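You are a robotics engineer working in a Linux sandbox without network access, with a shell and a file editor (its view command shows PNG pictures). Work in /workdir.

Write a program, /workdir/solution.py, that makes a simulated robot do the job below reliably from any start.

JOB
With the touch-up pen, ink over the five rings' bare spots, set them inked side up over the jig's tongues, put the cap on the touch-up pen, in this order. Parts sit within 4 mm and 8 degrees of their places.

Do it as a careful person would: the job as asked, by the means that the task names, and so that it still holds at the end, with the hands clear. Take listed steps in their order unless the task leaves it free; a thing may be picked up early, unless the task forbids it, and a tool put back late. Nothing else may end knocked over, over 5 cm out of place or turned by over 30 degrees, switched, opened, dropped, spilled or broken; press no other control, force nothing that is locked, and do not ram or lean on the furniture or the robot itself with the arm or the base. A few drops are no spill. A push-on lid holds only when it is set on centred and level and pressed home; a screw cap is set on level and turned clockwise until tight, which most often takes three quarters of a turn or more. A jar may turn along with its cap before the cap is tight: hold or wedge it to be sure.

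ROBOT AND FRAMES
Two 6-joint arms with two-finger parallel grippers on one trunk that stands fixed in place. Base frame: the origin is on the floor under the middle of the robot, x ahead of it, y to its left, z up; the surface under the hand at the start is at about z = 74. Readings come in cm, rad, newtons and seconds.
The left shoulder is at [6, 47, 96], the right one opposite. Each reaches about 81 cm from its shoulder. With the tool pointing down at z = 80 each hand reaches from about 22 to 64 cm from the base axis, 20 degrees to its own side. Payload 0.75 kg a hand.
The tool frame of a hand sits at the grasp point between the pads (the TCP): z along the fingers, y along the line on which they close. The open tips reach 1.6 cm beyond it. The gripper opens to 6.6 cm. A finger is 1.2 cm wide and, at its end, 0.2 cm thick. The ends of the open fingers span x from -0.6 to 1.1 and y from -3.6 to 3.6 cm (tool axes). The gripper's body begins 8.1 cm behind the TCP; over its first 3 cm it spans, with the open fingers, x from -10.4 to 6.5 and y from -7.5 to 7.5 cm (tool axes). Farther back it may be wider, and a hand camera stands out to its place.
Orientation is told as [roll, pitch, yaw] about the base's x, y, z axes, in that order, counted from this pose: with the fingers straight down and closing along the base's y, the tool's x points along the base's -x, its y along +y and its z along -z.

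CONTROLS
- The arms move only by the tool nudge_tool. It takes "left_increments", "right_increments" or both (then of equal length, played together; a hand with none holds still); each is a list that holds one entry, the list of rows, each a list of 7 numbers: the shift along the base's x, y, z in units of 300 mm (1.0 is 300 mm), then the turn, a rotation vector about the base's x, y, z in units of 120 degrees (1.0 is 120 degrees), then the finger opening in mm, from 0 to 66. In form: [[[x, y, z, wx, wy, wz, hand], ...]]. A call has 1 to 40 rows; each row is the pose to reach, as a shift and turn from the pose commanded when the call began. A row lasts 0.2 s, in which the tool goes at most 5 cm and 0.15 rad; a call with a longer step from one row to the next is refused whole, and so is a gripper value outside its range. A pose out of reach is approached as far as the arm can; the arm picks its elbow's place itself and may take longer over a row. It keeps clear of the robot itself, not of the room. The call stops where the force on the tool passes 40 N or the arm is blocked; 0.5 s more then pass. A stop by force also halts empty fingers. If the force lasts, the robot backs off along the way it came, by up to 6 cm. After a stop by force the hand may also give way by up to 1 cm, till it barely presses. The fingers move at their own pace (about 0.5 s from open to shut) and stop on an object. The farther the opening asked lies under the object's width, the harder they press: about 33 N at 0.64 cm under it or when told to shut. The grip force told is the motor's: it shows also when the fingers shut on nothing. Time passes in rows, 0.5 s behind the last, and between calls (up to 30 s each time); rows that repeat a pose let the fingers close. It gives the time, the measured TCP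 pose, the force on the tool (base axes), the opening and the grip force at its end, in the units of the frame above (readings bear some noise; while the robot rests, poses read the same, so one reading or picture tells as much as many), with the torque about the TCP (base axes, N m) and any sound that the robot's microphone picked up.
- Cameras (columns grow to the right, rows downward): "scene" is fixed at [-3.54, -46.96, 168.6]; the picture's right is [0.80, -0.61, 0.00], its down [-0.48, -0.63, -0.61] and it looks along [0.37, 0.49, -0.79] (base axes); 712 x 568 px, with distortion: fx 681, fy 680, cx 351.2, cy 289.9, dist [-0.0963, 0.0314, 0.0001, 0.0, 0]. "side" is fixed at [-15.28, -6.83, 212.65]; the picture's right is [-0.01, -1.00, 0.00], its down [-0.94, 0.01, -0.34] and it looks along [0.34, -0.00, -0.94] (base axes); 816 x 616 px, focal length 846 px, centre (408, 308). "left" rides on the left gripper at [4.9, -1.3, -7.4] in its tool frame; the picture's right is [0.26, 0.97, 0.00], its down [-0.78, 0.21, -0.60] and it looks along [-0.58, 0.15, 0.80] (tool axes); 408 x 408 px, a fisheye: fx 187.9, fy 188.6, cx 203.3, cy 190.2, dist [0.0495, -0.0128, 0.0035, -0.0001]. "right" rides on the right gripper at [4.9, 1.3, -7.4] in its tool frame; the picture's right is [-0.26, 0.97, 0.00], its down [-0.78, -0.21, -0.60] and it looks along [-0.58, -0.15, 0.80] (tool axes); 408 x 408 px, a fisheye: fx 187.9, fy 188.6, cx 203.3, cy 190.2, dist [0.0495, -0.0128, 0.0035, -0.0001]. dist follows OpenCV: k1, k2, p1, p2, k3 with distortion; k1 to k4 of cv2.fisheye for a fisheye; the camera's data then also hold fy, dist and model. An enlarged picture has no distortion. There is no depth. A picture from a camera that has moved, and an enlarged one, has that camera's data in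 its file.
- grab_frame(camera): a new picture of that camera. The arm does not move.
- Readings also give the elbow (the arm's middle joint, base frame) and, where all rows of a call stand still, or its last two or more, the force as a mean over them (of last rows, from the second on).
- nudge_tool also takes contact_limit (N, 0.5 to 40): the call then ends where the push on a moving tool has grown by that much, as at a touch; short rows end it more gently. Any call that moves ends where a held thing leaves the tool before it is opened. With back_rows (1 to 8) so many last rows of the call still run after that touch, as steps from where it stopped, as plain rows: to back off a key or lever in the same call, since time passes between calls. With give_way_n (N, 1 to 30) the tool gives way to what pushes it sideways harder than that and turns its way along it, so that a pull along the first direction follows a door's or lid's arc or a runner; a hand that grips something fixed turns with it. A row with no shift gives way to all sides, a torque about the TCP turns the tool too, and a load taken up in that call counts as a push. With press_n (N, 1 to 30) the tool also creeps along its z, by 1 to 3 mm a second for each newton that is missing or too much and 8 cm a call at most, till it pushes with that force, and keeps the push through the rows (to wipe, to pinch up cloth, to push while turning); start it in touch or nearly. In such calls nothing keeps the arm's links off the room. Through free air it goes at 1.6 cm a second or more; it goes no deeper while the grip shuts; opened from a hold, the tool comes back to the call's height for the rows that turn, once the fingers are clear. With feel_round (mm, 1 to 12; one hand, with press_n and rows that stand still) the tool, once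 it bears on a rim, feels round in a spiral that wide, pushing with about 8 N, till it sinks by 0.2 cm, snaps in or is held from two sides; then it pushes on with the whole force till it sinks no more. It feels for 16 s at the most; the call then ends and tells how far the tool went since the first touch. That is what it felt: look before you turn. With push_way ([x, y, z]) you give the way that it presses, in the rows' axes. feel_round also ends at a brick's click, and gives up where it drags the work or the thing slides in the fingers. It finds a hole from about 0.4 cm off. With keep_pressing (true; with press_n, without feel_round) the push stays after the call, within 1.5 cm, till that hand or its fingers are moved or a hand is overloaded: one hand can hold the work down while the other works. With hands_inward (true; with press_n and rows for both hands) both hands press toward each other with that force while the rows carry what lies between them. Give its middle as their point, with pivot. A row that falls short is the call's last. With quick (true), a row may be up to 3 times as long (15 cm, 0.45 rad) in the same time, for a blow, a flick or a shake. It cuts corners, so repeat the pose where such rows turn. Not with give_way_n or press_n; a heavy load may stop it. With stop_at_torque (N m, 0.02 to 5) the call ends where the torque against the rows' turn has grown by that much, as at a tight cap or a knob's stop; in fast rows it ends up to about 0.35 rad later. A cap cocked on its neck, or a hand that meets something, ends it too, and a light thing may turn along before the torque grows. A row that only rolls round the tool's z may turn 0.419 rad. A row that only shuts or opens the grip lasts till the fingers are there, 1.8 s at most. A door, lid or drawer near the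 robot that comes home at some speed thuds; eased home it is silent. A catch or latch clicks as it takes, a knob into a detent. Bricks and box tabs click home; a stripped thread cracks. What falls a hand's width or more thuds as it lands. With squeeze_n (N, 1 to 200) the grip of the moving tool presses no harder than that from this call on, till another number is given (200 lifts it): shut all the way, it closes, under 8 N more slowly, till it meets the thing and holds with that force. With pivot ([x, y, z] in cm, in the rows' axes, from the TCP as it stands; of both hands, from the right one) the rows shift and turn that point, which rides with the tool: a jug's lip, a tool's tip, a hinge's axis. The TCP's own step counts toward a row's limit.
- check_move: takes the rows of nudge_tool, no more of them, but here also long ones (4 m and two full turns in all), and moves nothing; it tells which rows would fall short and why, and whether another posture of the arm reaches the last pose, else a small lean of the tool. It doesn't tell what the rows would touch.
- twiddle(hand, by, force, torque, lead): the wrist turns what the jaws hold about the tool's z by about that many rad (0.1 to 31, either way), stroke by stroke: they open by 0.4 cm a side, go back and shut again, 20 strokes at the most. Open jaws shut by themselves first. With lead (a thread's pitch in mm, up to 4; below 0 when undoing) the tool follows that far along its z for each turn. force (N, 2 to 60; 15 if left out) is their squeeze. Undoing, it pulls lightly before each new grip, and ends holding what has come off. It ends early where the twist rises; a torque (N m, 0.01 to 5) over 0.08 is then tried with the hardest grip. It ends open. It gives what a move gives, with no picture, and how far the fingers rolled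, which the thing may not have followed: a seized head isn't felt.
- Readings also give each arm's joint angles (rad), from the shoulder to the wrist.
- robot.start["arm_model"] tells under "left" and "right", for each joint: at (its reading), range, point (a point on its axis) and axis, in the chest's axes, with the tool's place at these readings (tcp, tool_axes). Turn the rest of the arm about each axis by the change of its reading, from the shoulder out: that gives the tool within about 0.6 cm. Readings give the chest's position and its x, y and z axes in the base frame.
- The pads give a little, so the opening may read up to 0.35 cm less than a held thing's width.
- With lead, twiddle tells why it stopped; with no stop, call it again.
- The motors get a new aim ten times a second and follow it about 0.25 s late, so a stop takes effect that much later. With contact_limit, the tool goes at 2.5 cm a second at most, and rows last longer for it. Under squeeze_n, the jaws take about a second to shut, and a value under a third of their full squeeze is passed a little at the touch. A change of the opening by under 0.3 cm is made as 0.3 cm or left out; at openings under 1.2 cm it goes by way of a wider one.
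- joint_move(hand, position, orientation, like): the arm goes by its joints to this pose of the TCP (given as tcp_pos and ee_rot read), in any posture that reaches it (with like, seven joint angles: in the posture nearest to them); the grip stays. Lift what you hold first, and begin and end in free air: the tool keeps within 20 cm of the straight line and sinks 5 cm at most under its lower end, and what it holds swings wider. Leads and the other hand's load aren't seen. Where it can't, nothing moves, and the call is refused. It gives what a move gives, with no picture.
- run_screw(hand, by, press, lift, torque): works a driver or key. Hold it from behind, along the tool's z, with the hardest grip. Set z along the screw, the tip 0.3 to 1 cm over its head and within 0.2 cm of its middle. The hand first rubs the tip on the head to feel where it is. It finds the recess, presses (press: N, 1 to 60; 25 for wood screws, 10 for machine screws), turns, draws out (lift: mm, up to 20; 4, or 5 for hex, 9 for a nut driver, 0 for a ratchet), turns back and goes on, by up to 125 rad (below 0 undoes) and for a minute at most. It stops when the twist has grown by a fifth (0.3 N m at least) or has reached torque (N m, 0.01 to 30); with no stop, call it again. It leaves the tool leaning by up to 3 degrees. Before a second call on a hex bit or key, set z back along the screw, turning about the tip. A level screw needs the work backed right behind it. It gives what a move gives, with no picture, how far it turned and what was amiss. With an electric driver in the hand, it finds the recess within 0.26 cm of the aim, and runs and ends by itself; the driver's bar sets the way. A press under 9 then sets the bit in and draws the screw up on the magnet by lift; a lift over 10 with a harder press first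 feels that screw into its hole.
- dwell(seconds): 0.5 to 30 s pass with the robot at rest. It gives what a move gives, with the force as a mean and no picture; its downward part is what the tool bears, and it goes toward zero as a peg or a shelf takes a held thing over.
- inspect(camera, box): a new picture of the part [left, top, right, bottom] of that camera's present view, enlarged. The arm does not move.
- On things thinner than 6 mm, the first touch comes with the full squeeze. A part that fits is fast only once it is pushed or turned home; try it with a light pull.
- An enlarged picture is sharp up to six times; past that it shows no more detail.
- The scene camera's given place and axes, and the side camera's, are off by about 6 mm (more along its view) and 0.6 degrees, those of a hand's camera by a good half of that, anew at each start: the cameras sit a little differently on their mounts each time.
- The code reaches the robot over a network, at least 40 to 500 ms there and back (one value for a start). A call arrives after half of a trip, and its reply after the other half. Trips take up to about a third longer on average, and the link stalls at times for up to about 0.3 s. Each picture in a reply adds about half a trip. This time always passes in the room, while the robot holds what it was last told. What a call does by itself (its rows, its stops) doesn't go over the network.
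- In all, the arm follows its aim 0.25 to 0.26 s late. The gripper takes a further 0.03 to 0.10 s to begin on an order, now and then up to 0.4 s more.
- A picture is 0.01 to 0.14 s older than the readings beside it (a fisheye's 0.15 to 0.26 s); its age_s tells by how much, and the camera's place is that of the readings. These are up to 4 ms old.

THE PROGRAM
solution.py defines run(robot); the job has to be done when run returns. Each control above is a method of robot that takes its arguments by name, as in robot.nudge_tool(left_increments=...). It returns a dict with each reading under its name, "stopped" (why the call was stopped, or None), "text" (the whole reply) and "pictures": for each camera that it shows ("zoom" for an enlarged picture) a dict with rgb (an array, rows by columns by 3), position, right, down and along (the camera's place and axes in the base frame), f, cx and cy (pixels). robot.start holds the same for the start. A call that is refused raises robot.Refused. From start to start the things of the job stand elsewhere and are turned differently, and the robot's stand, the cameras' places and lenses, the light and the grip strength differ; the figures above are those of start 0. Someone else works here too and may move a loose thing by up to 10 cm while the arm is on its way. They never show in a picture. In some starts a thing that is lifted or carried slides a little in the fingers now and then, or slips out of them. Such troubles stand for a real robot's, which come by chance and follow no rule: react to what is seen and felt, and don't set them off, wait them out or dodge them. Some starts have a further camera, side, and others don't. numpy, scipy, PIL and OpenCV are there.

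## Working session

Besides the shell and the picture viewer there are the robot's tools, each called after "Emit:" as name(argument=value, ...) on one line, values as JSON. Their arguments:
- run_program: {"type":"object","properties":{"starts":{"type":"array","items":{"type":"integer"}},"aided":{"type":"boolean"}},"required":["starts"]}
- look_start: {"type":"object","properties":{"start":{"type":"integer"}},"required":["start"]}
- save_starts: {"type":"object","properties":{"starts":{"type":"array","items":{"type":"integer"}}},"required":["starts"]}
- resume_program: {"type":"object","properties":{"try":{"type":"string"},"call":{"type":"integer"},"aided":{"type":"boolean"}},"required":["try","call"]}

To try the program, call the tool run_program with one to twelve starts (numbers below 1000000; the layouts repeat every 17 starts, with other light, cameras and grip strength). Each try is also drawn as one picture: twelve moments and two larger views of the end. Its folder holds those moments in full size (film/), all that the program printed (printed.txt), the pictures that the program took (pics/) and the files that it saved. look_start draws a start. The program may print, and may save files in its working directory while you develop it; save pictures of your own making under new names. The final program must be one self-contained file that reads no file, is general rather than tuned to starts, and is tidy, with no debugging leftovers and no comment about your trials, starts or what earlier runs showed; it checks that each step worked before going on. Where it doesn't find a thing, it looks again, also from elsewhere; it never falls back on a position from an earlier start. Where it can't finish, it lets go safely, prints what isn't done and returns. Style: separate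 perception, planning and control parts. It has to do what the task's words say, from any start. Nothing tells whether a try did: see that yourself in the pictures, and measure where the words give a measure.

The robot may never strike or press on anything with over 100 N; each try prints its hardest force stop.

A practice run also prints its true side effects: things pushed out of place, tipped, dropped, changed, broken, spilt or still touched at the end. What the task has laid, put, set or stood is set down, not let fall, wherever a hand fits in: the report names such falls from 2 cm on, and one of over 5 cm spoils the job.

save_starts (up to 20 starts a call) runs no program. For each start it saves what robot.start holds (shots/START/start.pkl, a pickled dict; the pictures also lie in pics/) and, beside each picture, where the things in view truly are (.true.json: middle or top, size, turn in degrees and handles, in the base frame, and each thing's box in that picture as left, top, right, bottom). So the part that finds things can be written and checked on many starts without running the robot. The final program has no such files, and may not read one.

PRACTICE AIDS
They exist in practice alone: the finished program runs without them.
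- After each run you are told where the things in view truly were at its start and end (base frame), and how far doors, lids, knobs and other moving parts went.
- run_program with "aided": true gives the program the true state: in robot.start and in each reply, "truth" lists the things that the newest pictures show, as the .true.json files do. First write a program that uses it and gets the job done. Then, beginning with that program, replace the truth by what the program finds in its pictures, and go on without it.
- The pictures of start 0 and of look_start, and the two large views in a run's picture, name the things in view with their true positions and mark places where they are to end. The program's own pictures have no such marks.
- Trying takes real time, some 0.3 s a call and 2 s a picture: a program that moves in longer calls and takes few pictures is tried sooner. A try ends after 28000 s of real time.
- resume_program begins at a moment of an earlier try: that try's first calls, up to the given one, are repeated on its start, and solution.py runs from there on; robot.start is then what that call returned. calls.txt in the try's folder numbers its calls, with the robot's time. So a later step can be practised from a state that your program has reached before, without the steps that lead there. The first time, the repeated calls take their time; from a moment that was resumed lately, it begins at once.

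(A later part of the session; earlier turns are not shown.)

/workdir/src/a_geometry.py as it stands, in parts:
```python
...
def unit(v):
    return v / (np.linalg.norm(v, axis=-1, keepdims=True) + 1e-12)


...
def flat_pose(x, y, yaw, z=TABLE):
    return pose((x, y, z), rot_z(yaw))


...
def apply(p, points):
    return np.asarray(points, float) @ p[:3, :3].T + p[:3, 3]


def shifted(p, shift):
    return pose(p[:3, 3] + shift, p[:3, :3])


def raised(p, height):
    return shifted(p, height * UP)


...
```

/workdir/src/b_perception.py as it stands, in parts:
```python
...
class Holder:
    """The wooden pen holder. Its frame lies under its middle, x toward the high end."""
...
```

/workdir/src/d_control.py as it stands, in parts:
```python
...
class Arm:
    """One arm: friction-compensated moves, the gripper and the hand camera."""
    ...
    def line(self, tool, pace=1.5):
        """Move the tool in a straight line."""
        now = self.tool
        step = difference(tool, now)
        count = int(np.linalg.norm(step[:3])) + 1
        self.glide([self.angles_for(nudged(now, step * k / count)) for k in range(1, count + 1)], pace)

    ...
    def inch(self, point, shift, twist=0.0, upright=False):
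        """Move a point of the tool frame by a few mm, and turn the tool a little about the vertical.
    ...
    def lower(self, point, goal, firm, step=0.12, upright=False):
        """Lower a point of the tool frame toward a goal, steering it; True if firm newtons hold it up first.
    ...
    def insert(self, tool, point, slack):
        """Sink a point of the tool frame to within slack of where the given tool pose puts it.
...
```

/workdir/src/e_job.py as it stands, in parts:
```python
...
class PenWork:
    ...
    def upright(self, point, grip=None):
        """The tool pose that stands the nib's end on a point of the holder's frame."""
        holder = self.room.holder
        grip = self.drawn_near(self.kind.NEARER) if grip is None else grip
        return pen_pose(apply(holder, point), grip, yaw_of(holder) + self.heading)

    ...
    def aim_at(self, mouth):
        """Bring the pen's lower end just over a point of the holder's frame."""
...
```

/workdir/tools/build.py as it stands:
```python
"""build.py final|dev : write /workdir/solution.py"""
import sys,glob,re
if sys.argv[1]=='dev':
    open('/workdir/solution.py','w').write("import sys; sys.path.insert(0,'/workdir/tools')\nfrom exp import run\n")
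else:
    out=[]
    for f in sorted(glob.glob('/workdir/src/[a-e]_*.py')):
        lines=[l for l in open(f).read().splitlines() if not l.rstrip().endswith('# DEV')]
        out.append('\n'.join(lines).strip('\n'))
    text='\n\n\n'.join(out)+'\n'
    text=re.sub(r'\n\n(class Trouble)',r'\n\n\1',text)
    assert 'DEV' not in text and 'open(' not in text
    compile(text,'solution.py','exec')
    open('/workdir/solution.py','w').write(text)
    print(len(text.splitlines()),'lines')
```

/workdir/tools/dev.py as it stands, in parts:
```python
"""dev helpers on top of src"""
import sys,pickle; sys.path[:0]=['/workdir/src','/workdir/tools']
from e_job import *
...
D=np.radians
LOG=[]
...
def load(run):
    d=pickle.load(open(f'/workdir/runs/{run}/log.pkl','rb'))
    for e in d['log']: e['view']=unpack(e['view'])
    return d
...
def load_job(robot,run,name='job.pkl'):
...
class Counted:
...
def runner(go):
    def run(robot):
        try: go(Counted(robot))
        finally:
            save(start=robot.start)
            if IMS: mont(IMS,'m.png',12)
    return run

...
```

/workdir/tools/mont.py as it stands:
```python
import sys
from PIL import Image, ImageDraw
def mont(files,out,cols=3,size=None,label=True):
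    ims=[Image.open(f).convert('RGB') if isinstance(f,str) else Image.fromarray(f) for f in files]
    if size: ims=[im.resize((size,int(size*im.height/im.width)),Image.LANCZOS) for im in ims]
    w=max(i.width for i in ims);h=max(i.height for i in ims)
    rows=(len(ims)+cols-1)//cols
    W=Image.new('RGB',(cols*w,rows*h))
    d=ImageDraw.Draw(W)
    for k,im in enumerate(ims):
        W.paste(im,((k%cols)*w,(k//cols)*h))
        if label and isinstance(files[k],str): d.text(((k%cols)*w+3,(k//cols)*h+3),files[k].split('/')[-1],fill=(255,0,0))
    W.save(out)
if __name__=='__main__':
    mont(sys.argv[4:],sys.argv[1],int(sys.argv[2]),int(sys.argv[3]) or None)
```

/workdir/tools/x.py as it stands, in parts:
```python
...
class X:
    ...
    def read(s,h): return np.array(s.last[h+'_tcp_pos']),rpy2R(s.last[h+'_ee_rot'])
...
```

Emit:
run_program(starts=[4013,4025], aided=true)

```text
start 4013: the program ran to its end; ended at 1158 s after 900 calls; force stops 0; side effects: none; picture: runs/076_start4013/film.png
truly, at the start (base frame, cm): touch-up pen middle [30.6, -14.6, 81.7], turned -74.0 degrees; drying jig middle [48.4, 19.0, 75.5], turned -90.0 degrees; coated ring middle [30.6, 39.0, 74.2], turned -63.0 degrees; coated ring middle [41.0, 45.7, 74.2], turned 62.0 degrees; coated ring middle [38.5, 22.5, 74.2], turned -70.0 degrees; coated ring middle [27.1, 9.7, 74.2], turned 57.0 degrees; coated ring middle [41.7, 4.4, 74.2], turned 115.0 degrees; pen cap middle [29.0, -8.6, 76.5], turned -74.0 degrees; pen holder middle [29.8, -11.4, 77.3], turned -74.0 degrees; drying leaflet middle [72.6, 32.9, 87.3], turned -87.0 degrees
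truly, at the end (base frame, cm): touch-up pen middle [30.4, -14.2, 82.6], turned -77.0 degrees; drying jig middle [48.4, 19.0, 75.5], turned -90.0 degrees; coated ring middle [48.7, 34.1, 76.0], turned -90.0 degrees; coated ring middle [48.7, 26.6, 76.0], turned -90.0 degrees; coated ring middle [48.6, 19.0, 76.0], turned -90.0 degrees; coated ring middle [48.7, 11.3, 76.0], turned -90.0 degrees; coated ring middle [48.7, 3.8, 76.0], turned -90.0 degrees; ring bundle middle [44.6, -49.0, 76.1], turned -75.0 degrees; tray left front ear middle [33.5, -67.2, 74.1], turned to 0.0 degrees (shut 90.0, open 0.0); tray left inner wall middle [42.6, -61.7, 74.1], turned to 0.0 degrees (shut 90.0, open 0.0); tray left wall top middle [42.6, -64.5, 74.1], turned to 0.0 degrees (shut 90.0, open 0.0); tray left outer wall middle [42.6, -67.3, 74.1], turned to 0.0 degrees (shut 90.0, open 0.0); tray front wall middle [33.4, -80.0, 74.1], turned to 0.0 degrees (shut 90.0, open 0.0); tray left back ear middle [51.6, -67.2, 74.1], turned to 0.0 degrees (shut 90.0, open 0.0); tray middle [42.6, -80.0, 74.1], turned -90.0 degrees
truly, parts that move: tray left front ear turns from 90 (shut) to 0 (open) degrees: 0 at the start, 0 to 0 on the way, 0 at the end; tray left inner wall turns from 90 (shut) to 0 (open) degrees: 0 at the start, 0 to 0 on the way, 0 at the end; tray left wall top turns from 90 (shut) to 0 (open) degrees: 0 at the start, 0 to 0 on the way, 0 at the end; tray left outer wall turns from 90 (shut) to 0 (open) degrees: 0 at the start, 0 to 0 on the way, 0 at the end; tray left back ear turns from 90 (shut) to 0 (open) degrees: 0 at the start, 0 to 0 on the way, 0 at the end; tray front wall turns from 90 (shut) to 0 (open) degrees: 0 at the start, 0 to 0 on the way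, 0 at the end
Done.

start 4025: the program ran to its end; ended at 936 s after 852 calls; force stops 0; side effects: none; picture: runs/076_start4025/film.png
truly, at the start (base frame, cm): touch-up pen middle [49.4, -8.2, 81.7], turned -73.0 degrees; drying jig middle [53.4, 24.0, 75.5], turned -90.0 degrees; coated ring middle [44.0, 36.9, 74.2], turned 70.0 degrees; coated ring middle [42.5, 8.8, 74.2], turned -10.0 degrees; coated ring middle [45.6, 16.4, 74.2], turned -68.0 degrees; coated ring middle [33.1, 15.0, 74.2], turned 106.0 degrees; coated ring middle [33.9, 1.4, 74.2], turned -49.0 degrees; pen cap middle [47.7, -2.2, 76.5], turned -73.0 degrees; pen holder middle [48.6, -5.0, 77.3], turned -73.0 degrees; drying leaflet middle [80.2, 22.0, 87.3], turned -87.0 degrees
truly, at the end (base frame, cm): touch-up pen middle [49.3, -8.2, 82.6], turned -88.0 degrees; drying jig middle [53.4, 24.0, 75.5], turned -90.0 degrees; coated ring middle [53.7, 39.2, 76.0], turned -90.0 degrees; coated ring middle [53.7, 31.6, 76.0], turned -90.0 degrees; coated ring middle [53.7, 24.0, 76.0], turned -90.0 degrees; coated ring middle [53.7, 16.4, 76.0], turned -90.0 degrees; coated ring middle [53.6, 8.8, 76.0], turned -90.0 degrees; tray left front ear middle [38.5, -62.2, 74.1], turned to 0.0 degrees (shut 90.0, open 0.0); ring bundle middle [49.6, -44.0, 76.1], turned -75.0 degrees; tray left inner wall middle [47.6, -56.7, 74.1], turned to 0.0 degrees (shut 90.0, open 0.0); tray left wall top middle [47.6, -59.5, 74.1], turned to 0.0 degrees (shut 90.0, open 0.0); tray left outer wall middle [47.6, -62.3, 74.1], turned to 0.0 degrees (shut 90.0, open 0.0); tray front wall middle [38.4, -75.0, 74.1], turned to 0.0 degrees (shut 90.0, open 0.0); tray left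 back ear middle [56.6, -62.2, 74.1], turned to 0.0 degrees (shut 90.0, open 0.0); tray middle [47.6, -75.0, 74.1], turned -90.0 degrees
truly, parts that move: tray left front ear turns from 90 (shut) to 0 (open) degrees: 0 at the start, 0 to 0 on the way, 0 at the end; tray left inner wall turns from 90 (shut) to 0 (open) degrees: 0 at the start, 0 to 0 on the way, 0 at the end; tray left outer wall turns from 90 (shut) to 0 (open) degrees: 0 at the start, 0 to 0 on the way, 0 at the end; tray front wall turns from 90 (shut) to 0 (open) degrees: 0 at the start, 0 to 0 on the way, 0 at the end; tray left wall top turns from 90 (shut) to 0 (open) degrees: 0 at the start, 0 to 0 on the way, 0 at the end; tray left back ear turns from 90 (shut) to 0 (open) degrees: 0 at the start, 0 to 0 on the way, 0 at the end
Done.
```

```bash
cd /workdir && for d in runs/064_* runs/065_* runs/071_* runs/076_*; do echo -n "$d: "; awk '/STEP put_back/{n++; s=s" | "} n&&/peck/{p[n]++} n&&/rub/{r[n]++} END{for(i=1;i<=n;i++) printf "(%d pecks,%d rubs) ",p[i],r[i]; print ""}' $d/notes.txt; done; awk '/STEP put_back/{n++} n>=1' runs/071_start3004/notes.txt | grep -n "STEP\|TROUBLE" | tail -5
```

```text
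runs/064_start100: (2 pecks,0 rubs) (1 pecks,0 rubs) 
runs/064_start101: (3 pecks,6 rubs) (2 pecks,3 rubs) 
runs/064_start102: (2 pecks,0 rubs) (1 pecks,0 rubs) 
runs/064_start103: (4 pecks,16 rubs) (2 pecks,3 rubs) 
runs/064_start107: (4 pecks,15 rubs) (1 pecks,0 rubs) 
runs/064_start109: (2 pecks,0 rubs) (1 pecks,0 rubs) 
runs/065_start104: (3 pecks,1 rubs) (1 pecks,0 rubs) 
runs/065_start105: (4 pecks,16 rubs) (1 pecks,0 rubs) 
runs/065_start106: (3 pecks,3 rubs) (2 pecks,8 rubs) 
runs/065_start108: (2 pecks,0 rubs) (2 pecks,1 rubs) 
runs/065_start110: (2 pecks,0 rubs) (2 pecks,7 rubs) 
runs/065_start111: (4 pecks,16 rubs) (2 pecks,5 rubs) 
runs/065_start112: (2 pecks,0 rubs) (4 pecks,21 rubs) 
runs/065_start113: (3 pecks,2 rubs) (4 pecks,17 rubs) 
runs/065_start114: (2 pecks,0 rubs) (2 pecks,3 rubs) 
runs/065_start115: (2 pecks,0 rubs) (1 pecks,0 rubs) 
runs/065_start116: (2 pecks,0 rubs) (5 pecks,22 rubs) 
runs/065_start119: (2 pecks,0 rubs) (6 pecks,44 rubs) (2 pecks,1 rubs) 
runs/071_start1: (2 pecks,0 rubs) (2 pecks,8 rubs) 
runs/071_start112: (2 pecks,0 rubs) (1 pecks,0 rubs) 
runs/071_start17: (2 pecks,0 rubs) (3 pecks,2 rubs) 
runs/071_start3004: (2 pecks,0 rubs) (6 pecks,43 rubs) (2 pecks,8 rubs) 
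runs/076_start4013: (2 pecks,0 rubs) (1 pecks,0 rubs) 
runs/076_start4025: (5 pecks,17 rubs) (1 pecks,0 rubs) 
298:STEP take_to_cap t 944.4 look 154 call 722
302:STEP cap t 966.8 look 157 call 731
340:STEP put_back t 1015.3 look 162 call 782
444:TROUBLE the pen did not go into its hole ['put_back']
445:STEP put_back t 1112.0 look 166 call 889
```

```bash
cd /workdir && sed -n 340,475p runs/071_start3004/notes.txt | cut -c1-75
```

```text
      low [-0.7  0.2  8. ] 1.3 [ 0.2 -0.   0.1]
      low [ 0.4 -1.9  8.2] 1.1 [-0.4 -0.3  0.1]
      low [ 1.3 -1.2  8.3] 1.8 [-0.2 -0.5 -0.1]
      low [ 0.6 -0.3  7.7] 0.1 [ 0.  -0.3  0.2]
      low [ 0.4 -0.   7.5] 0.5 [ 0.1 -0.3  0.2]
      low [-0.1  0.6  4.3] 4.0 [ 0.3 -0.2  0.2]
      low [-0.1  0.6  4.3] 5.6 [ 0.3 -0.2  0.2]
  pinch [-0.1  0.6  0.3] [-2.9  3.8  5.6]
  eased [-0.6  0.8  0.3] [ 0.  -1.5 -1.2]
  held 1.00 100 [ 0.1 -0.4  0.   0.1  0.   0.2] 3.38
STEP deliver t 723.6 look 119 call 547
  held 0.97 96 [-0.2  0.2 -0.2  0.3 -0.3  0.1] 3.38
  seat 0.94 106 [-0.8  0.8 -0.1 -0.  -0.   0. ]
      low [-0.6  1.1  7.7] 1.6 [0.1 0.2 0.1]
      low [-0.8  0.2  4.3] 0.7 [-0.1  0.3 -0.2]
      low [-0.8  0.1  0.4] 0.4 [-0.1  0.4 -0.2]
      low [-0.5 -0.1 -0.1] 1.2 [ 0.1  0.1 -0.2]
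  held 0.97 95 [-0.1  0.   0.1  0.1 -0.  -0.1] 3.38
  seat 0.94 106 [-0.8  0.5 -0.1 -0.  -0.  -0. ]
      low [-0.5 -0.4 20.4] 1.1 [-0.1  0.   0.1]
      low [ 0.2 -0.7 19.9] 1.4 [-0.3 -0.2 -0.1]
      low [ 0.2 -0.3 19.4] 1.6 [-0.1 -0.2 -0.3]
      low [-0.4  0.1 17.5] 0.9 [-0.  -0.1 -0.3]
      low [-0.7  0.2 15. ] 1.1 [ 0.   0.  -0.3]
      low [ 0.2 -0.3 15. ] 0.4 [-0.1 -0.2 -0.2]
      low [ 0.8  0.4 13.1] 0.5 [-0.1 -0.2 -0.1]
      low [ 0.7  0.5 11.6] 1.2 [-0.1 -0.1 -0.1]
      low [ 0.6  0.6 10.1] 1.4 [-0.1 -0.2 -0.1]
      low [ 0.4 -0.4  9.9] 1.1 [-0.2 -0.3 -0.1]
      low [ 0.6 -0.6  8.4] 0.8 [-0.2 -0.3  0. ]
      low [-0.  -0.1  6.5] 3.1 [-0.3 -0.   0.1]
      low [-0.2 -0.4  6.5] 4.7 [-0.4  0.   0.1]
  held 1.00 60 [ 0.2 -0.1 -0.1 -0.1  0.3 -0.1] 3.38
  down [-0.  -0.5  0.4 -0.2  0.3 -0.2] [-2.1  1.8  4.7]
  sits 1.00 78 [-1.3 -0.4  0.6 -0.4 -0.5 -0.3]
STEP fetch 0 t 753.2 look 123 call 575
  plan 0 left 7 None
  lying 0.07 9 [-2.9  1.1 -1.3  0.  -0.   0.7]
TROUBLE a ring is not where it was ['fetch', 'pick', 'sight_lying']
STEP find_ring_again 0 t 767.7 look 124 call 580
  perched [(1.0, np.float64(0.5), 1)]
  perched [(1.0, np.float64(0.53), 1)]
STEP fetch 2 t 779.8 look 127 call 586
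  plan 2 left 3 None
  lying 0.99 123 [-1.6  1.5 -0.8  0.1  0.1 -0. ]
  lying 1.00 124 [ 0.1 -0.3  0.1 -0.  -0.  -0. ]
      low [-0.4  0.3  8.5] 1.2 [-0.   0.3  0. ]
      low [0.7 0.4 7.7] 1.8 [-0.1  0.3 -0. ]
      low [0.8 0.9 6.5] 1.3 [-0.1  0.4  0.3]
      low [ 0.4 -1.1  6.5] 1.2 [-0.3  0.2  0.2]
      low [ 0.4 -1.2  5.5] 1.4 [-0.4  0.2  0. ]
      low [ 0.  -0.4  4.2] 3.2 [-0.2  0.3  0.1]
      low [ 0.3 -0.3  4.2] 5.3 [-0.2  0.2  0.1]
  pinch [ 0.3 -0.3  0.2] [-0.7  3.1  5.3]
  eased [-0.8 -1.   0.2] [ 2.6 -4.6  0.8]
  held 1.00 107 [-0.3  0.5 -0.5 -0.3 -0.2  0.1] 5.09
STEP deliver t 798.5 look 130 call 603
  held 1.00 105 [ 0.3  0.2 -0.2  0.1  0.1  0.1] 5.09
  seat 0.92 208 [-0.5  0.9 -0.2 -0.  -0.  -0. ]
      low [1.  1.7 8.1] 0.8 [ 0.1 -0.1  0.1]
      low [0.1 0.9 4.8] 1.6 [ 0.2 -0.1  0.2]
      low [-0.2 -0.   1.4] 2.0 [ 0.1  0.  -0.1]
      low [-0.9  0.5 -0.7] 1.1 [ 0.1  0.2 -0.1]
  held 1.00 105 [ 0.1  0.  -0.1  0.  -0.   0.1] 5.09
  seat 0.99 113 [ 0.2  1.3 -0.6 -0.   0.   0. ]
      low [-0.8  0.9 18.2] 1.2 [ 0.3  0.2 -0.1]
      low [ 1.5 -0.8 18.6] 1.0 [-0.4 -0.1 -0.4]
      low [ 1.5 -0.4 17.7] 0.7 [-0.4 -0.1 -0.2]
      low [-0.2 -0.1 16.3] 1.2 [-0.2  0.2 -0.2]
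      low [-0.3 -0.5 15.3] 1.6 [-0.3  0.3 -0.2]
      low [-0.   0.  12.8] 1.6 [-0.2  0.4 -0.3]
      low [-0.  -0.5 11.9] 0.8 [-0.3  0.4 -0.5]
      low [-0.1 -0.4 10.5] 1.8 [-0.3  0.4 -0.6]
      low [-0.  -0.3  9.6] 1.9 [-0.2  0.4 -0.5]
      low [-0.  -0.3  8.7] 1.0 [-0.2  0.4 -0.6]
      low [ 0.5 -0.2  7.4] 2.1 [-0.3  0.3 -0.6]
      low [ 0.9 -0.3  7.6] 4.8 [-0.3  0.2 -0.5]
  held 1.00 62 [-0.3 -0.2  0.1 -0.1 -0.  -0. ] 5.09
  down [ 0.6 -0.5  1.7 -0.4 -0.1 -0.9] [-0.7  1.7  4.8]
  sits 1.00 78 [-0.3  1.2  0.7  0.   0.7 -0.8]
STEP fetch 0 t 825.5 look 134 call 631
  plan 0 left 7 None
  lying 1.00 124 [-0.8 -0.2 -0.7 -0.   0.  -0. ]
  lying 1.00 124 [ 0.5  0.2 -0.2  0.  -0.   0. ]
      low [-0.5 -0.1 11.7] 1.0 [-0.2  0.  -0.1]
      low [-0.   1.1 10.1] 1.0 [-0.1  0.1 -0.1]
      low [-0.4  1.6  7.4] 2.6 [ 0.1  0.2 -0.1]
      low [ 1.1 -0.6  7.9] 0.5 [-0.4 -0.2  0.2]
      low [-0.6  0.9  5.5] 0.8 [-0.3  0.1  0.2]
      low [-0.2  1.4  4.4] 1.8 [-0.2 -0.   0.2]
      low [0.  1.  4.4] 7.1 [-0.3 -0.1  0.6]
  pinch [0.  1.  0.4] [-2.5  5.5  7.1]
  eased [ 0.8 -0.2  2.3] [-2.3  2.9 -1. ]
  held 1.00 102 [ 0.1 -0.2 -1.7  0.5  0.2 -0.1] 3.38
STEP deliver t 845.1 look 137 call 648
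TROUBLE the left arm was stopped: stopped in row 9 (left hand): the held th
  anchored [ 0.  0.  0. -0. -0.  0.]
STEP find_ring_again 0 t 855.7 look 137 call 652
  perched [(1.0, np.float64(0.5), 1)]
  perched [(1.0, np.float64(0.54), 0)]
STEP check_face 0 t 866.3 look 140 call 658
  face 1.00 0.67 [0.68 0.08 0.24 0.06 0.34] [-1.  1. 13.]
  face 1.00 0.65 [0.65 0.11 0.33 0.26 0.09] [-5. -0. 12.]
STEP fetch 0 t 873.9 look 142 call 662
  plan 0 left 7 None
  lying 1.00 124 [-0.7  0.8 -0.8 -0.1  0.  -0. ]
  lying 0.99 123 [ 0.8 -0.8  0.5 -0.  -0.   0. ]
      low [ 0.4 -1.1  9.2] 1.8 [-0.3 -0.4 -0.1]
      low [ 0.9 -0.4  8.7] 1.4 [-0.3 -0.4 -0.1]
      low [1.4 0.3 7. ] 0.4 [-0.2 -0.5 -0.1]
      low [ 0.6 -0.7  6.1] 1.9 [-0.2 -0.5  0.1]
      low [ 0.5 -1.6  5.5] 1.7 [-0.5 -0.5  0.2]
      low [-0.7 -0.7  4.6] 0.2 [-0.3 -0.2  0.1]
      low [-0.5  0.2  3.7] 5.0 [-0.2 -0.1  0.1]
  pinch [-0.5  0.2 -0.3] [-1.3 -0.6  5. ]
  eased [-0.2  0.6  0.6] [ 1.3 -0.7 -1.2]
  held 0.97 97 [-0.1  0.1  0.1 -0.2 -0.   0.1] 3.38
STEP deliver t 893.5 look 145 call 681
  held 1.00 99 [-0.2  0.1 -0.1  0.  -0.   0.1] 3.38
  seat 0.94 67 [-0.2  0.3  0.4  0.   0.  -0. ]
      low [-0.8 -0.3  7.3] 0.8 [-0.3  0.1  0.4]
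      low [-1.   0.7  3.7] 1.3 [-0.2  0.3  0.5]
      low [0.9 0.3 1.4] 0.7 [-0.4 -0.3  0.4]
      low [1.3 0.3 0.3] 0.6 [-0.4 -0.4  0.4]
  held 0.99 97 [-0.2  0.4 -1.4  0.1 -0.4 -0.2] 3.38
  seat 0.97 67 [ 0.1  0.7 -0.1 -0.  -0.   0. ]
      low [ 1.   0.7 20. ] 1.5 [ 0. -0.  0.]
      low [ 1.1  0.6 19.1] 1.8 [ 0.  -0.   0.1]
      low [ 1.  -0.3 17.8] 1.2 [-0.  -0.1  0.1]
      low [-0.9 -1.5 15.5] 0.4 [0.1 0.3 0.1]
      low [-1.3 -0.3 13.7] 1.5 [0.2 0.5 0.2]
      low [-0.9 -0.1 12.8] 1.0 [0.3 0.4 0.1]
      low [ 0.1  0.5 12.3] 0.5 [0.2 0.3 0.2]
      low [-0.4  0.7 10.1] 2.1 [0.2 0.3 0.2]
      low [-1.3  1.   7.8] 1.2 [0.4 0.6 0.2]
      low [ 0.4 -0.   6.4] 3.1 [0.1 0.3 0. ]
```

```bash
cd /workdir && cat > /tmp/an.py <<'E'
import sys,glob,re,os
sys.path.insert(0,'/workdir/tools')
from dev import *
for d in sorted(sum([glob.glob('/workdir/runs/'+p+'*') for p in sys.argv[2:]],[])):
    L=open(d+'/notes.txt').read().split('\n')
    idx=[i for i,l in enumerate(L) if l.startswith('STEP cap')]
    if not idx: continue
    log=pickle.load(open(d+'/log.pkl','rb'))['log']
    tool=log[-2]['view']['tool']; out=unit(-tool[:3,0]*(1,1,0)); side=np.cross(UP,out)
    j=[i for i,l in enumerate(L) if l.startswith('STEP put_back') and i>idx[-1]][0]
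    s=''
    for l in L[j:]:
        m=re.match(r'\s+(peck|rub) \[(.*?)\] \[(.*?)\]',l)
        if m:
            p=np.array(m[2].split(),float); f=np.array(m[3].split(),float)
            if m[1]=='peck': s+='\n    P(%.1f,%.1f|%.0f F%.0f)'%(p@out,p@side,p[2],f[2])
            elif sys.argv[1]=='v': s+=' r(%.1f,%.1f|%.0f F%.0f)'%(p@out,p@side,p[2],f[2])
        if l.startswith('TROUBLE'): s+='\n    TROUBLE'
    print(os.path.basename(d),'lean %.0f'%np.degrees(np.arccos(-tool[2,2])),s if sys.argv[1]=='v' else s.replace('\n   ',''))
E
python /tmp/an.py s 064 065 071 076; python /tmp/an.py v 071_start3004 065_start119
```

```text
064_start100 lean 12  P(0.6,-0.1|-1 F7)
064_start101 lean 11  P(2.0,-0.7|54 F10) P(-0.0,0.4|-2 F5)
064_start102 lean 16  P(0.9,0.9|0 F6)
064_start103 lean 17  P(1.2,-0.4|54 F10) P(1.3,-0.2|-1 F6)
064_start107 lean 11  P(0.4,-0.3|-2 F7)
064_start109 lean 13  P(-0.7,-0.8|-3 F2)
065_start104 lean 12  P(0.5,-0.1|-1 F7)
065_start105 lean 13  P(-0.1,0.4|0 F5)
065_start106 lean 13  P(1.3,0.5|55 F6) P(-0.3,0.4|-1 F5)
065_start108 lean 17  P(1.4,-0.2|54 F7) P(-0.1,0.3|-2 F5)
065_start110 lean 12  P(2.4,0.4|55 F9) P(1.4,1.2|-1 F9)
065_start111 lean 10  P(3.2,0.1|52 F11) P(2.2,0.0|-1 F8)
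065_start112 lean 14  P(1.3,0.3|54 F7) P(0.0,0.2|54 F7) P(0.4,-1.2|54 F6) P(0.5,-1.4|-2 F6)
065_start113 lean 11  P(1.2,-0.4|54 F8) P(-0.1,0.6|55 F7) P(0.9,-0.9|54 F12) P(0.4,0.2|-0 F7)
065_start114 lean 10  P(0.6,0.4|54 F7) P(0.1,-0.1|-1 F7)
065_start115 lean 14  P(0.7,-0.1|-1 F5)
065_start116 lean 12  P(0.5,-0.2|55 F5) P(1.1,0.2|55 F5) P(0.9,-0.9|55 F10) P(1.4,-0.9|54 F6) P(0.2,-0.6|-0 F7)
065_start119 lean 11  P(1.4,0.1|53 F6) P(0.2,0.3|53 F5) P(1.0,-0.7|52 F7) P(0.4,0.7|52 F5) P(0.4,-0.3|50 F9) P(0.9,-1.7|51 F4) TROUBLE P(0.4,-0.6|53 F5) P(1.0,-0.5|-1 F6)
071_start1 lean 10  P(0.7,-0.5|54 F5) P(0.9,0.9|-2 F8)
071_start112 lean 11  P(0.5,-0.1|-1 F6)
071_start17 lean 13  P(0.5,0.4|54 F6) P(-0.1,0.3|53 F8) P(0.6,0.1|-1 F7)
071_start3004 lean 16  P(0.9,-0.1|54 F7) P(0.2,0.2|54 F6) P(-0.7,-1.1|55 F7) P(1.6,0.2|54 F6) P(0.3,1.0|58 F7) P(1.0,-1.3|58 F6) TROUBLE P(2.0,-0.1|53 F7) P(0.5,0.2|-2 F7)
076_start4013 lean 15  P(-0.0,-0.1|-2 F6)
076_start4025 lean 19  P(0.1,0.4|-2 F5)
065_start119 lean 11 
    P(1.4,0.1|53 F6) r(1.3,0.0|52 F9) r(-0.2,-0.5|52 F12) r(-0.8,-0.3|52 F10) r(-3.0,0.0|52 F11) r(-2.1,-0.0|52 F9) r(-1.0,-0.1|52 F6) r(0.9,-0.4|52 F4) r(1.4,-0.5|52 F4)
    P(0.2,0.3|53 F5) r(-1.0,0.1|52 F5) r(-1.0,-0.2|52 F5) r(-1.0,-0.5|52 F7) r(-1.5,-0.2|52 F8) r(-0.9,-0.0|52 F8) r(-0.9,-0.0|52 F7) r(1.2,0.8|52 F7) r(2.9,-0.4|52 F6)
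    P(1.0,-0.7|52 F7) r(1.7,0.3|52 F10) r(0.2,-0.6|52 F11) r(-1.0,0.4|52 F11) r(-1.6,0.5|52 F10) r(-1.6,0.5|52 F10) r(-0.7,0.3|52 F7) r(-0.7,0.3|52 F8) r(-0.3,0.3|52 F7)
    P(0.4,0.7|52 F5) r(0.3,0.3|52 F6) r(2.2,-0.2|52 F5) r(1.4,-0.0|52 F7) r(1.3,-0.1|52 F8) r(-1.3,-0.6|51 F9) r(-2.1,-0.0|51 F9)
    P(0.4,-0.3|50 F9) r(1.1,-0.2|50 F10) r(1.1,-0.2|50 F10) r(-2.8,0.5|50 F12) r(-2.4,0.1|50 F7) r(-1.0,-0.1|50 F7) r(-0.8,-0.1|49 F10) r(0.7,-0.0|49 F9)
    P(0.9,-1.7|51 F4) r(-0.7,-0.0|51 F6) r(-0.7,-0.0|51 F7) r(-1.7,0.2|51 F6) r(-1.3,-0.6|51 F5) r(-0.8,-0.7|51 F6) r(-0.0,0.4|51 F6) r(4.2,-0.0|51 F4)
    TROUBLE
    P(0.4,-0.6|53 F5) r(-1.5,-0.2|50 F1)
    P(1.0,-0.5|-1 F6)
071_start3004 lean 16 
    P(0.9,-0.1|54 F7) r(0.4,-0.1|54 F7) r(-0.5,-0.1|54 F9) r(-1.6,0.1|54 F12) r(-1.4,0.7|55 F8) r(-1.1,0.7|54 F8) r(-0.1,-0.2|54 F7) r(1.3,-0.2|55 F6)
    P(0.2,0.2|54 F6) r(0.8,-0.8|55 F8) r(-0.1,-0.8|54 F11) r(0.3,-0.8|54 F9) r(-0.4,-0.0|54 F11) r(-0.5,0.4|54 F10) r(-0.5,-0.1|54 F11) r(1.4,0.0|54 F10) r(2.8,0.0|55 F12)
    P(-0.7,-1.1|55 F7) r(0.0,-0.3|55 F7) r(-0.5,-0.5|54 F10) r(-2.4,-0.4|55 F9) r(-2.4,-0.3|55 F9) r(-1.3,0.1|54 F9) r(1.6,0.1|54 F7)
    P(1.6,0.2|54 F6) r(0.9,-0.8|54 F7) r(0.4,-0.8|54 F9) r(0.4,-0.8|54 F9) r(-2.1,-0.4|53 F12) r(-2.1,-0.0|53 F9) r(-1.1,-0.4|53 F8) r(2.3,0.1|53 F9)
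    P(0.3,1.0|58 F7) r(2.1,-0.2|58 F10) r(1.6,-0.2|58 F12) r(1.1,-0.4|58 F10) r(0.0,-0.1|58 F12) r(-0.0,0.3|58 F9) r(1.3,0.1|58 F10) r(1.1,0.1|58 F12) r(1.6,0.1|58 F12)
    P(1.0,-1.3|58 F6) r(1.2,0.1|58 F8) r(-1.3,-0.4|58 F11) r(-1.8,-0.4|58 F9) r(-1.7,0.4|58 F7) r(-0.2,0.5|58 F6) r(-0.2,0.4|58 F6) r(0.4,-0.5|58 F6)
    TROUBLE
    P(2.0,-0.1|53 F7) r(1.1,-0.1|52 F10) r(1.1,-0.1|52 F13) r(-1.2,0.9|52 F10) r(-1.8,0.6|52 F8) r(-1.8,0.4|52 F7) r(-1.3,0.3|52 F8) r(0.6,-0.9|52 F7) r(1.4,0.1|51 F2)
    P(0.5,0.2|-2 F7)
```

```bash
cd /workdir; sed -n '/^class Job/,$p' src/e_job.py; for d in 071_start3004 065_start119 065_start116 076_start4013 065_start113; do grep "STEP put_back" runs/$d/notes.txt | sed -n 2p; done; cat tools/exp_jobat.py 2>/dev/null | head -20; ls tools
```

```text
class Job:
    """Does whichever step the state of things asks for, and tries again after trouble."""

    MOST_STEPS, MOST_TROUBLES, MOST_IN_A_ROW, MOST_WITH_A_RING = 200, 45, 12, 10

    def __init__(self, robot):
        self.room = Room()
        self.arms = [Arm(robot, hand, self.room) for hand in HANDS]
        self.lookout = Lookout(self.room, self.arms)
        self.pen = PenWork(self.room, self.lookout, self.arms[1])
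        self.hands = RingWork(self.room, self.lookout)

    @property
    def planners(self):
        return [arm.planner for arm in self.arms]

    def fetch(self, ring, purpose=None):
        """Pick a ring up for its next stage: its tongue, or a better place on the table."""
        plan = plan_carry(self.room, self.planners, ring, purpose)
        if plan is None:
            ring.lost = True
            raise Trouble("a ring is out of reach")
        planner, number, place = plan
        note('  plan',ring.tongue,planner is self.arms[0].planner and 'left' or 'right',number,None if place is None else place[:2,3])  # DEV
        ring.failed_grips.append(number)
        self.hands.pick(ring, planner, *Planner.GRIPS[number][1:], place)

    def turn_over(self, ring):
        """Turn a ring that lies upside down, or first carry it to where there is room for that."""
        def turning_cost(place, roughly):
            return min(min(planner.turning_costs(place, ring, roughly)) for planner in self.planners)

        plan = plan_turn(self.planners, ring)
        note('  turn',plan and (plan[0] is self.arms[0].planner and 'left' or 'right',plan[3][:3,3],plan[3][:3,2]))  # DEV
        if plan is None:
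            self.fetch(ring, turning_cost)
        else:
            self.hands.pick(ring, *plan)

    def take_down(self, ring):
        """Press a ring that hangs on its tongue home. Else carry it to the table, or first pull it free."""
        seat = self.room.seat(ring.tongue)
        if ring.inked and not ring.upside_down and ring.pokes < 3 and distance(ring.pose, seat) < 0.6:
            return self.hands.poke(ring, tamping_point(ring), seat[2, 3] + Ring.THICK + 0.15)
        if ring.pokes > 8:
            ring.troubles = self.MOST_WITH_A_RING
        elif min(planner.taking_costs(ring).min() for planner in self.planners) < 3 * DETOUR:
            self.fetch(ring, None if ring.inked else self.pen.arm.planner.inking_cost)
        else:
            height = max(ring.pose[2, 3] - 0.7, TABLE + Jig.HEIGHT + 0.4)
            self.hands.poke(ring, np.zeros(3), height, max(apply(inverse(seat), ring.pose[:3, 3])[0] + 5, 3))

    def stage(self, ring):
        """See to it that a ring lies where the pen reaches it."""
        pen = self.pen
        if not ring.awkward and pen.arm.planner.inking_cost(ring.pose) <= DETOUR + 1:
            ring.staged = True
        elif pen.grip is not None:
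            pen.put_back()
        else:
            self.fetch(ring, pen.arm.planner.inking_cost)

    def next_step(self):
        """The next step and what it works on; empty when the job is done."""
        room, pen = self.room, self.pen
        if len(room.rings) < len(Jig.TONGUES):
            return self.lookout.survey,
        if self.hands.grip is not None:
            return self.hands.deliver,
        if pen.lost_at is not None:
            return pen.find_again,
        if room.pen_place is not None:
            return pen.take_up,
        if pen.askew and pen.kind is Pen:
            return pen.put_back,
        rings = [ring for ring in room.rings if ring.troubles < self.MOST_WITH_A_RING]
        rings.sort(key=lambda ring: ring.troubles)
        for ring in rings:
            if ring.lost or ring.spot is None:
                ring.lost = True
                return self.lookout.find_ring_again, ring
        for ring in rings:
            if ring.perched or ring.tumbled or ring.upside_down:
                work = self.take_down if ring.perched else self.lookout.check_face if ring.tumbled else self.turn_over
                return (work, ring) if pen.grip is None else (pen.put_back,)
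        bare = sorted((ring for ring in rings if not ring.inked), key=lambda ring: ring.clean_looks)
        for ring in bare:
            if not ring.staged:
                return self.stage, ring
        if bare:
            return (pen.take_to_ink,) if pen.grip is None else (pen.ink, bare[0])
        for ring in sorted(rings, key=lambda ring: ring.seated_looks):
            if not ring.seated:
                work = self.lookout.check_seat if ring.seated_looks else self.fetch
                return (work, ring) if pen.grip is None else (pen.put_back,)
        if not pen.capped:
            return (pen.take_to_cap,) if pen.grip is None else (pen.cap,)
        return () if pen.grip is None else (pen.put_back,)

    def recover(self):
        """Find out what the hands still hold and bring them into free air."""
        self.hands.check_hold()
        self.pen.check_hold()
        for arm in self.arms:
            if not arm.parked:
                arm.rise()
                arm.anchor()

    def work(self):
        troubles = in_a_row = 0
        for _ in range(self.MOST_STEPS):
            step = ()
            try:
                if in_a_row:
                    self.recover()
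                step = self.next_step()
                if not step or troubles > self.MOST_TROUBLES or in_a_row > self.MOST_IN_A_ROW:
                    return
                self.log(step)  # DEV
                step[0](*step[1:])
                in_a_row = 0
            except SETBACKS as trouble:
                print(f"Trying again: {trouble}.")
                note('TROUBLE',trouble,[f.name for f in __import__('traceback').extract_tb(trouble.__traceback__)][1:])  # DEV
                troubles, in_a_row = troubles + 1, in_a_row + 1
                for ring in step[1:]:
                    ring.note_trouble()

    def finish(self):
        """Empty the hands, park the arms and tell what is left undone."""
        pen, rings = self.pen, self.room.rings
        for release in (pen.put_back, pen.put_back, pen.give_up, pen.give_up):
            try:
                self.recover()
                if self.hands.grip is not None:
                    self.hands.give_back()
                if pen.grip is not None:
                    release()
                for arm in self.arms:
                    arm.park()
                break
            except SETBACKS as trouble:
                print(f"While clearing up: {trouble}.")
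        bare = len(Jig.TONGUES) - sum(ring.inked for ring in rings)
        loose = len(Jig.TONGUES) - sum(ring.seated for ring in rings)
        faults = {f"{bare} rings not inked": bare, f"{loose} rings not on the jig": loose,
                  "the pen not capped": not pen.capped,
                  "the pen not in its holder": self.room.pen_foot is None or pen.lost_at is not None}
        undone = [text for text, fault in faults.items() if fault]
        print("Not done: " + ", ".join(undone) + "." if undone else "Done.")


def run(robot):
    job = Job(robot)
    try:
        job.work()
    finally:
        job.finish()
STEP put_back t 1015.3 look 162 call 782
STEP put_back t 924.2 look 147 call 746
STEP put_back t 893.4 look 141 call 749
STEP put_back t 1089.3 look 149 call 838
STEP put_back t 955.7 look 154 call 835
__pycache__
ba.py
bajig.py
baring.py
brief.sh
build.py
dev.py
ef.py
exp.py
exp_drop.py
exp_fric.py
exp_peek.py
exp_turn.py
exp_whole.py
faces.py
fitjig.py
fitring.py
kin.py
lastink.py
lows.py
mont.py
plansim.py
plot.py
run.txt
seated.py
show.py
sub.py
sweep.py
x.py
```

```bash
cd /workdir && cat > tools/exp.py <<'E'
from dev import *
RUN,CALL=open('/workdir/tools/run.txt').read().split()
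def slide(arm,point,targets,start,push,step,tries):
    for target in targets:
        way=unit((target-apply(arm.tool,point))*(1,1,0))
        for _ in range(tries):
            miss=(target-apply(arm.tool,point))*(1,1,0)
            if miss@way<0.05: break
            arm.inch(point,miss*min(0.7,step/np.linalg.norm(miss)))
            if arm.force[2]<push/2 or apply(arm.tool,point)[2]<start[2]-0.15: return True
    return False
def wide(arm,point,middle):
    start,push=apply(arm.tool,point),arm.force[2]
    out=unit(-arm.tool[:3,0]*(1,1,0))
    return slide(arm,point,[middle-.35*out,middle+.3*out,middle],start,push,.15,6)
def ring(arm,point,middle):
    start,push=apply(arm.tool,point),arm.force[2]
    out=unit(-arm.tool[:3,0]*(1,1,0)); side=np.cross(UP,out)
    return slide(arm,point,[middle-.25*out,middle+.25*side,middle-.25*side,middle+.2*out,middle],start,push,.15,4)
def go(robot):
    job=load_job(robot,RUN,'job%s.pkl'%CALL); pen=job.pen; arm=pen.arm; room=job.room
    rng=np.random.default_rng(0); res=[]
    for k in range(24):
        pen.aim_at(np.r_[Holder.HOLE[:2],Holder.HIGH])
        out=unit(-arm.tool[:3,0]*(1,1,0)); side=np.cross(UP,out)
        bias=[0,-.08,.08,-.16][k%4]
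        tool=shifted(pen.upright(np.r_[Holder.HOLE[:2],Holder.HIGH-1.5]-pen.kind.END),bias*out)
        point=apply(pen.grip,pen.kind.WIDEST); goal=apply(tool,point)
        arm.lower(point,goal,3.0,.14,True)
        p=apply(arm.tool,point)-goal+bias*out
        s='%2d bias %+.1f at (%.1f,%.1f|%.0f) '%(k,10*bias,10*p@out,10*p@side,10*p[2])
        if p[2]>.4:
            name,f=[('old',Arm.rub),('wide',wide),('ring',ring)][len(res)%3]; n=Counted.n
            gave=f(arm,point,goal); q=apply(arm.tool,point)-goal+bias*out
            if gave: arm.lower(point,goal,3.0,.14,True)
            ok=(apply(arm.tool,point)-goal)[2]<.4; res.append(ok)
            s+='%s gave %s at (%.1f,%.1f) in %s calls %d'%(name,gave,10*q@out,10*q@side,ok,Counted.n-n)
        else: s+='straight in'
        print(s)
        arm.line(raised(arm.tool,3.2),0.9)
    LOG.clear()
run=runner(go)
E
echo "071_start3004 782" > tools/run.txt; python tools/build.py dev
```

```text
(no output)
```

Emit:
resume_program(try="071_start3004", call=782, aided=true)

```text
start 3004: the program ran to its end; ended at 1664 s after 738 calls; force stops 0; side effects: tu pen is still touched; picture: runs/077_start3004/film.png
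truly, at the start (base frame, cm): touch-up pen middle [32.3, -20.3, 81.7], turned -63.0 degrees; drying jig middle [48.4, 14.0, 75.5], turned -90.0 degrees; coated ring middle [34.5, 24.2, 74.2], turned -153.0 degrees; coated ring middle [38.9, 5.2, 74.2], turned 80.0 degrees; coated ring middle [25.0, 19.1, 74.2], turned 94.0 degrees; coated ring middle [31.2, 2.7, 74.2], turned -28.0 degrees; coated ring middle [56.7, -11.4, 74.2], turned -53.0 degrees; pen cap middle [29.6, -14.7, 76.5], turned -63.0 degrees; pen holder middle [30.9, -17.3, 77.3], turned -63.0 degrees; drying leaflet middle [71.0, 22.3, 87.3], turned -78.0 degrees
truly, at the end (base frame, cm): touch-up pen middle [31.3, -20.9, 91.1], turned -73.0 degrees; drying jig middle [48.4, 14.0, 75.5], turned -90.0 degrees; coated ring middle [48.7, 29.1, 76.0], turned -90.0 degrees; coated ring middle [48.6, 21.6, 76.0], turned -90.0 degrees; coated ring middle [48.6, 14.1, 76.0], turned -91.0 degrees; coated ring middle [48.7, 6.4, 76.0], turned -90.0 degrees; coated ring middle [48.6, -1.2, 76.0], turned -90.0 degrees; pen cap middle [31.2, -20.9, 85.2], turned -84.0 degrees; pen holder middle [30.5, -18.1, 77.3], turned -76.0 degrees; ring bundle middle [44.7, -54.0, 76.1], turned -75.0 degrees; raw slider middle [33.9, 84.5, 76.5], turned -90.0 degrees; raw rectangle ring middle [38.2, 84.5, 76.5], turned -90.0 degrees; raw d-ring middle [42.5, 84.5, 76.6], turned -90.0 degrees
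truly, parts that move: tray left inner wall turns from 90 (shut) to 0 (open) degrees: 0 at the start, 0 to 0 on the way, 0 at the end; tray left front ear turns from 90 (shut) to 0 (open) degrees: 0 at the start, 0 to 0 on the way, 0 at the end; tray left wall top turns from 90 (shut) to 0 (open) degrees: 0 at the start, 0 to 0 on the way, 0 at the end; tray left outer wall turns from 90 (shut) to 0 (open) degrees: 0 at the start, 0 to 0 on the way, 0 at the end; tray left back ear turns from 90 (shut) to 0 (open) degrees: 0 at the start, 0 to 0 on the way, 0 at the end; tray front wall turns from 90 (shut) to 0 (open) degrees: 0 at the start, 0 to 0 on the way, 0 at the end
 0 bias +0.0 at (1.5,-0.0|8) old gave False at (2.0,0.2) in False calls 8
 1 bias -0.8 at (1.5,0.2|9) wide gave False at (0.0,-0.2) in False calls 17
 2 bias +0.8 at (0.8,-0.4|9) ring gave True at (-0.9,-0.1) in False calls 3
 3 bias -1.6 at (-0.8,0.4|9) old gave True at (-2.0,-0.3) in True calls 11
 4 bias +0.0 at (-0.1,0.2|8) wide gave True at (-1.2,0.9) in False calls 3
 5 bias -0.8 at (1.3,-0.3|7) ring gave False at (-0.4,-0.1) in False calls 18
 6 bias +0.8 at (2.3,0.1|9) old gave True at (0.3,-0.0) in True calls 12
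 7 bias -1.6 at (-1.1,-0.9|8) wide gave True at (-2.0,-0.2) in False calls 4
 8 bias +0.0 at (0.6,0.6|9) ring gave False at (0.6,-0.1) in False calls 16
 9 bias -0.8 at (-0.2,0.7|7) old gave False at (1.5,0.8) in False calls 8
10 bias +0.8 at (1.5,-0.1|9) wide gave False at (1.6,-0.7) in False calls 16
11 bias -1.6 at (-0.5,0.7|8) ring gave True at (-2.7,-0.3) in False calls 6
12 bias +0.0 at (1.4,0.4|8) old gave False at (1.5,-0.3) in False calls 7
13 bias -0.8 at (-0.6,-1.3|8) wide gave True at (-0.5,-0.1) in True calls 16
14 bias +0.8 at (2.2,0.2|9) ring gave True at (-0.6,0.0) in False calls 3
15 bias -1.6 at (-1.0,-0.4|9) old gave False at (-0.0,0.1) in False calls 7
16 bias +0.0 at (1.6,-0.1|9) wide gave False at (-0.7,-0.3) in False calls 16
17 bias -0.8 at (0.0,0.1|8) ring gave True at (-1.0,-1.4) in True calls 17
18 bias +0.8 at (1.0,-0.3|0) straight in
19 bias -1.6 at (-0.5,0.8|8) old gave True at (-0.2,-0.0) in True calls 13
20 bias +0.0 at (0.4,-0.1|7) wide gave True at (-2.2,-0.2) in True calls 10
21 bias -0.8 at (-0.2,-0.3|-0) straight in
22 bias +0.8 at (1.9,0.5|9) ring gave False at (0.9,0.2) in False calls 19
23 bias -1.6 at (-1.7,0.3|9) old gave True at (-1.1,-0.8) in False calls 8
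```

```bash
cd /workdir && cat > /tmp/an2.py <<'E'
import sys,glob,re,os
sys.path.insert(0,'/workdir/tools')
from dev import *
for d in sorted(sum([glob.glob('/workdir/runs/'+p+'*') for p in sys.argv[1:]],[])):
    L=open(d+'/notes.txt').read().split('\n')
    idx=[i for i,l in enumerate(L) if l.startswith('STEP cap')]
    if not idx: continue
    j=[i for i,l in enumerate(L) if l.startswith('STEP put_back') and i>idx[-1]][0]
    n=int(L[j].split('look')[1].split()[0])
    log=pickle.load(open(d+'/log.pkl','rb'))['log']
    s=''
    for e in log[n-2:]:
        T={t['name']:t for t in e['truth']}
        if 'pen cap' in T and 'pen holder' in T and e['tag'].endswith('sight_holder'):
            c,h=T['pen cap'],T['pen holder']; H=flat_pose(*h['centre'][:2],D(h['yaw']))
            s+=' [%+.0f t%d h%.0f]'%(c['yaw']-h['yaw'],180-c['tilt'],h['yaw'])
    print(os.path.basename(d),sum('peck' in l for l in L[j:]),s)
E
python /tmp/an2.py 064 065 071 076
```

```text
064_start100 1  [+0 t0 h-90] [+1 t1 h-91] [+0 t1 h-91] [+1 t0 h-90]
064_start101 2  [+0 t0 h-67] [+1 t0 h-67] [+1 t1 h-67] [-1 t1 h-66]
064_start102 1  [+0 t0 h-101] [-2 t2 h-101] [-2 t1 h-101] [-2 t0 h-101]
064_start103 2  [+0 t0 h-74] [-1 t1 h-74] [-1 t0 h-74] [+0 t0 h-75]
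064_start107 1  [+0 t0 h-74] [+0 t1 h-74] [-1 t1 h-74] [-1 t1 h-74]
064_start109 1  [+0 t0 h-58] [-4 t1 h-58] [-4 t2 h-58] [-1 t0 h-59]
065_start104 1  [+0 t0 h-74] [-3 t0 h-73] [-3 t0 h-73] [-3 t0 h-73]
065_start105 1  [+0 t0 h-73] [-1 t1 h-73] [-1 t1 h-73] [-1 t0 h-73]
065_start106 2  [+0 t0 h-88] [-1 t1 h-88] [-1 t1 h-88] [-4 t0 h-89]
065_start108 2  [+0 t0 h-66] [-2 t1 h-66] [-3 t0 h-66] [-1 t0 h-67]
065_start110 2  [+0 t0 h-91] [+0 t1 h-91] [+0 t0 h-91] [+1 t0 h-91]
065_start111 2  [+0 t0 h-84] [+7 t1 h-84] [+7 t1 h-84] [+6 t0 h-83]
065_start112 4  [+0 t0 h-81] [+0 t0 h-80] [+0 t1 h-80] [-4 t1 h-80]
065_start113 4  [+0 t0 h-62] [+2 t1 h-62] [+2 t1 h-62] [+3 t0 h-62]
065_start114 2  [+0 t0 h-63] [+0 t1 h-63] [+0 t0 h-63] [+0 t1 h-63]
065_start115 1  [+0 t0 h-74] [-5 t0 h-74] [-5 t1 h-74] [-3 t0 h-76]
065_start116 5  [+0 t0 h-108] [-1 t2 h-108] [-1 t0 h-108] [-5 t0 h-111]
065_start119 8  [+0 t0 h-101] [-1 t1 h-101] [-2 t2 h-101] [-4 t4 h-102] [-4 t2 h-102] [-3 t0 h-103]
071_start1 2  [+0 t0 h-74] [-1 t2 h-74] [-1 t2 h-74] [+0 t0 h-74]
071_start112 1  [+0 t0 h-84] [+1 t0 h-83] [+1 t0 h-83] [+1 t0 h-83]
071_start17 3  [+0 t0 h-101] [-2 t1 h-101] [-2 t0 h-101] [-1 t0 h-102]
071_start3004 8  [+0 t0 h-63] [-13 t0 h-63] [-12 t0 h-63] [-8 t2 h-63] [-8 t1 h-63] [-5 t0 h-65]
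076_start4013 1  [+0 t0 h-75] [+0 t1 h-74] [+0 t0 h-74] [+1 t0 h-75]
076_start4025 1  [+0 t0 h-75] [+4 t0 h-75] [+4 t1 h-75] [+3 t0 h-76]
```

```bash
cd /workdir && sed -i 's/for k in range(24)/for k in range(20)/' tools/exp.py && echo "065_start119 746" > tools/run.txt
```

```text
(no output)
```

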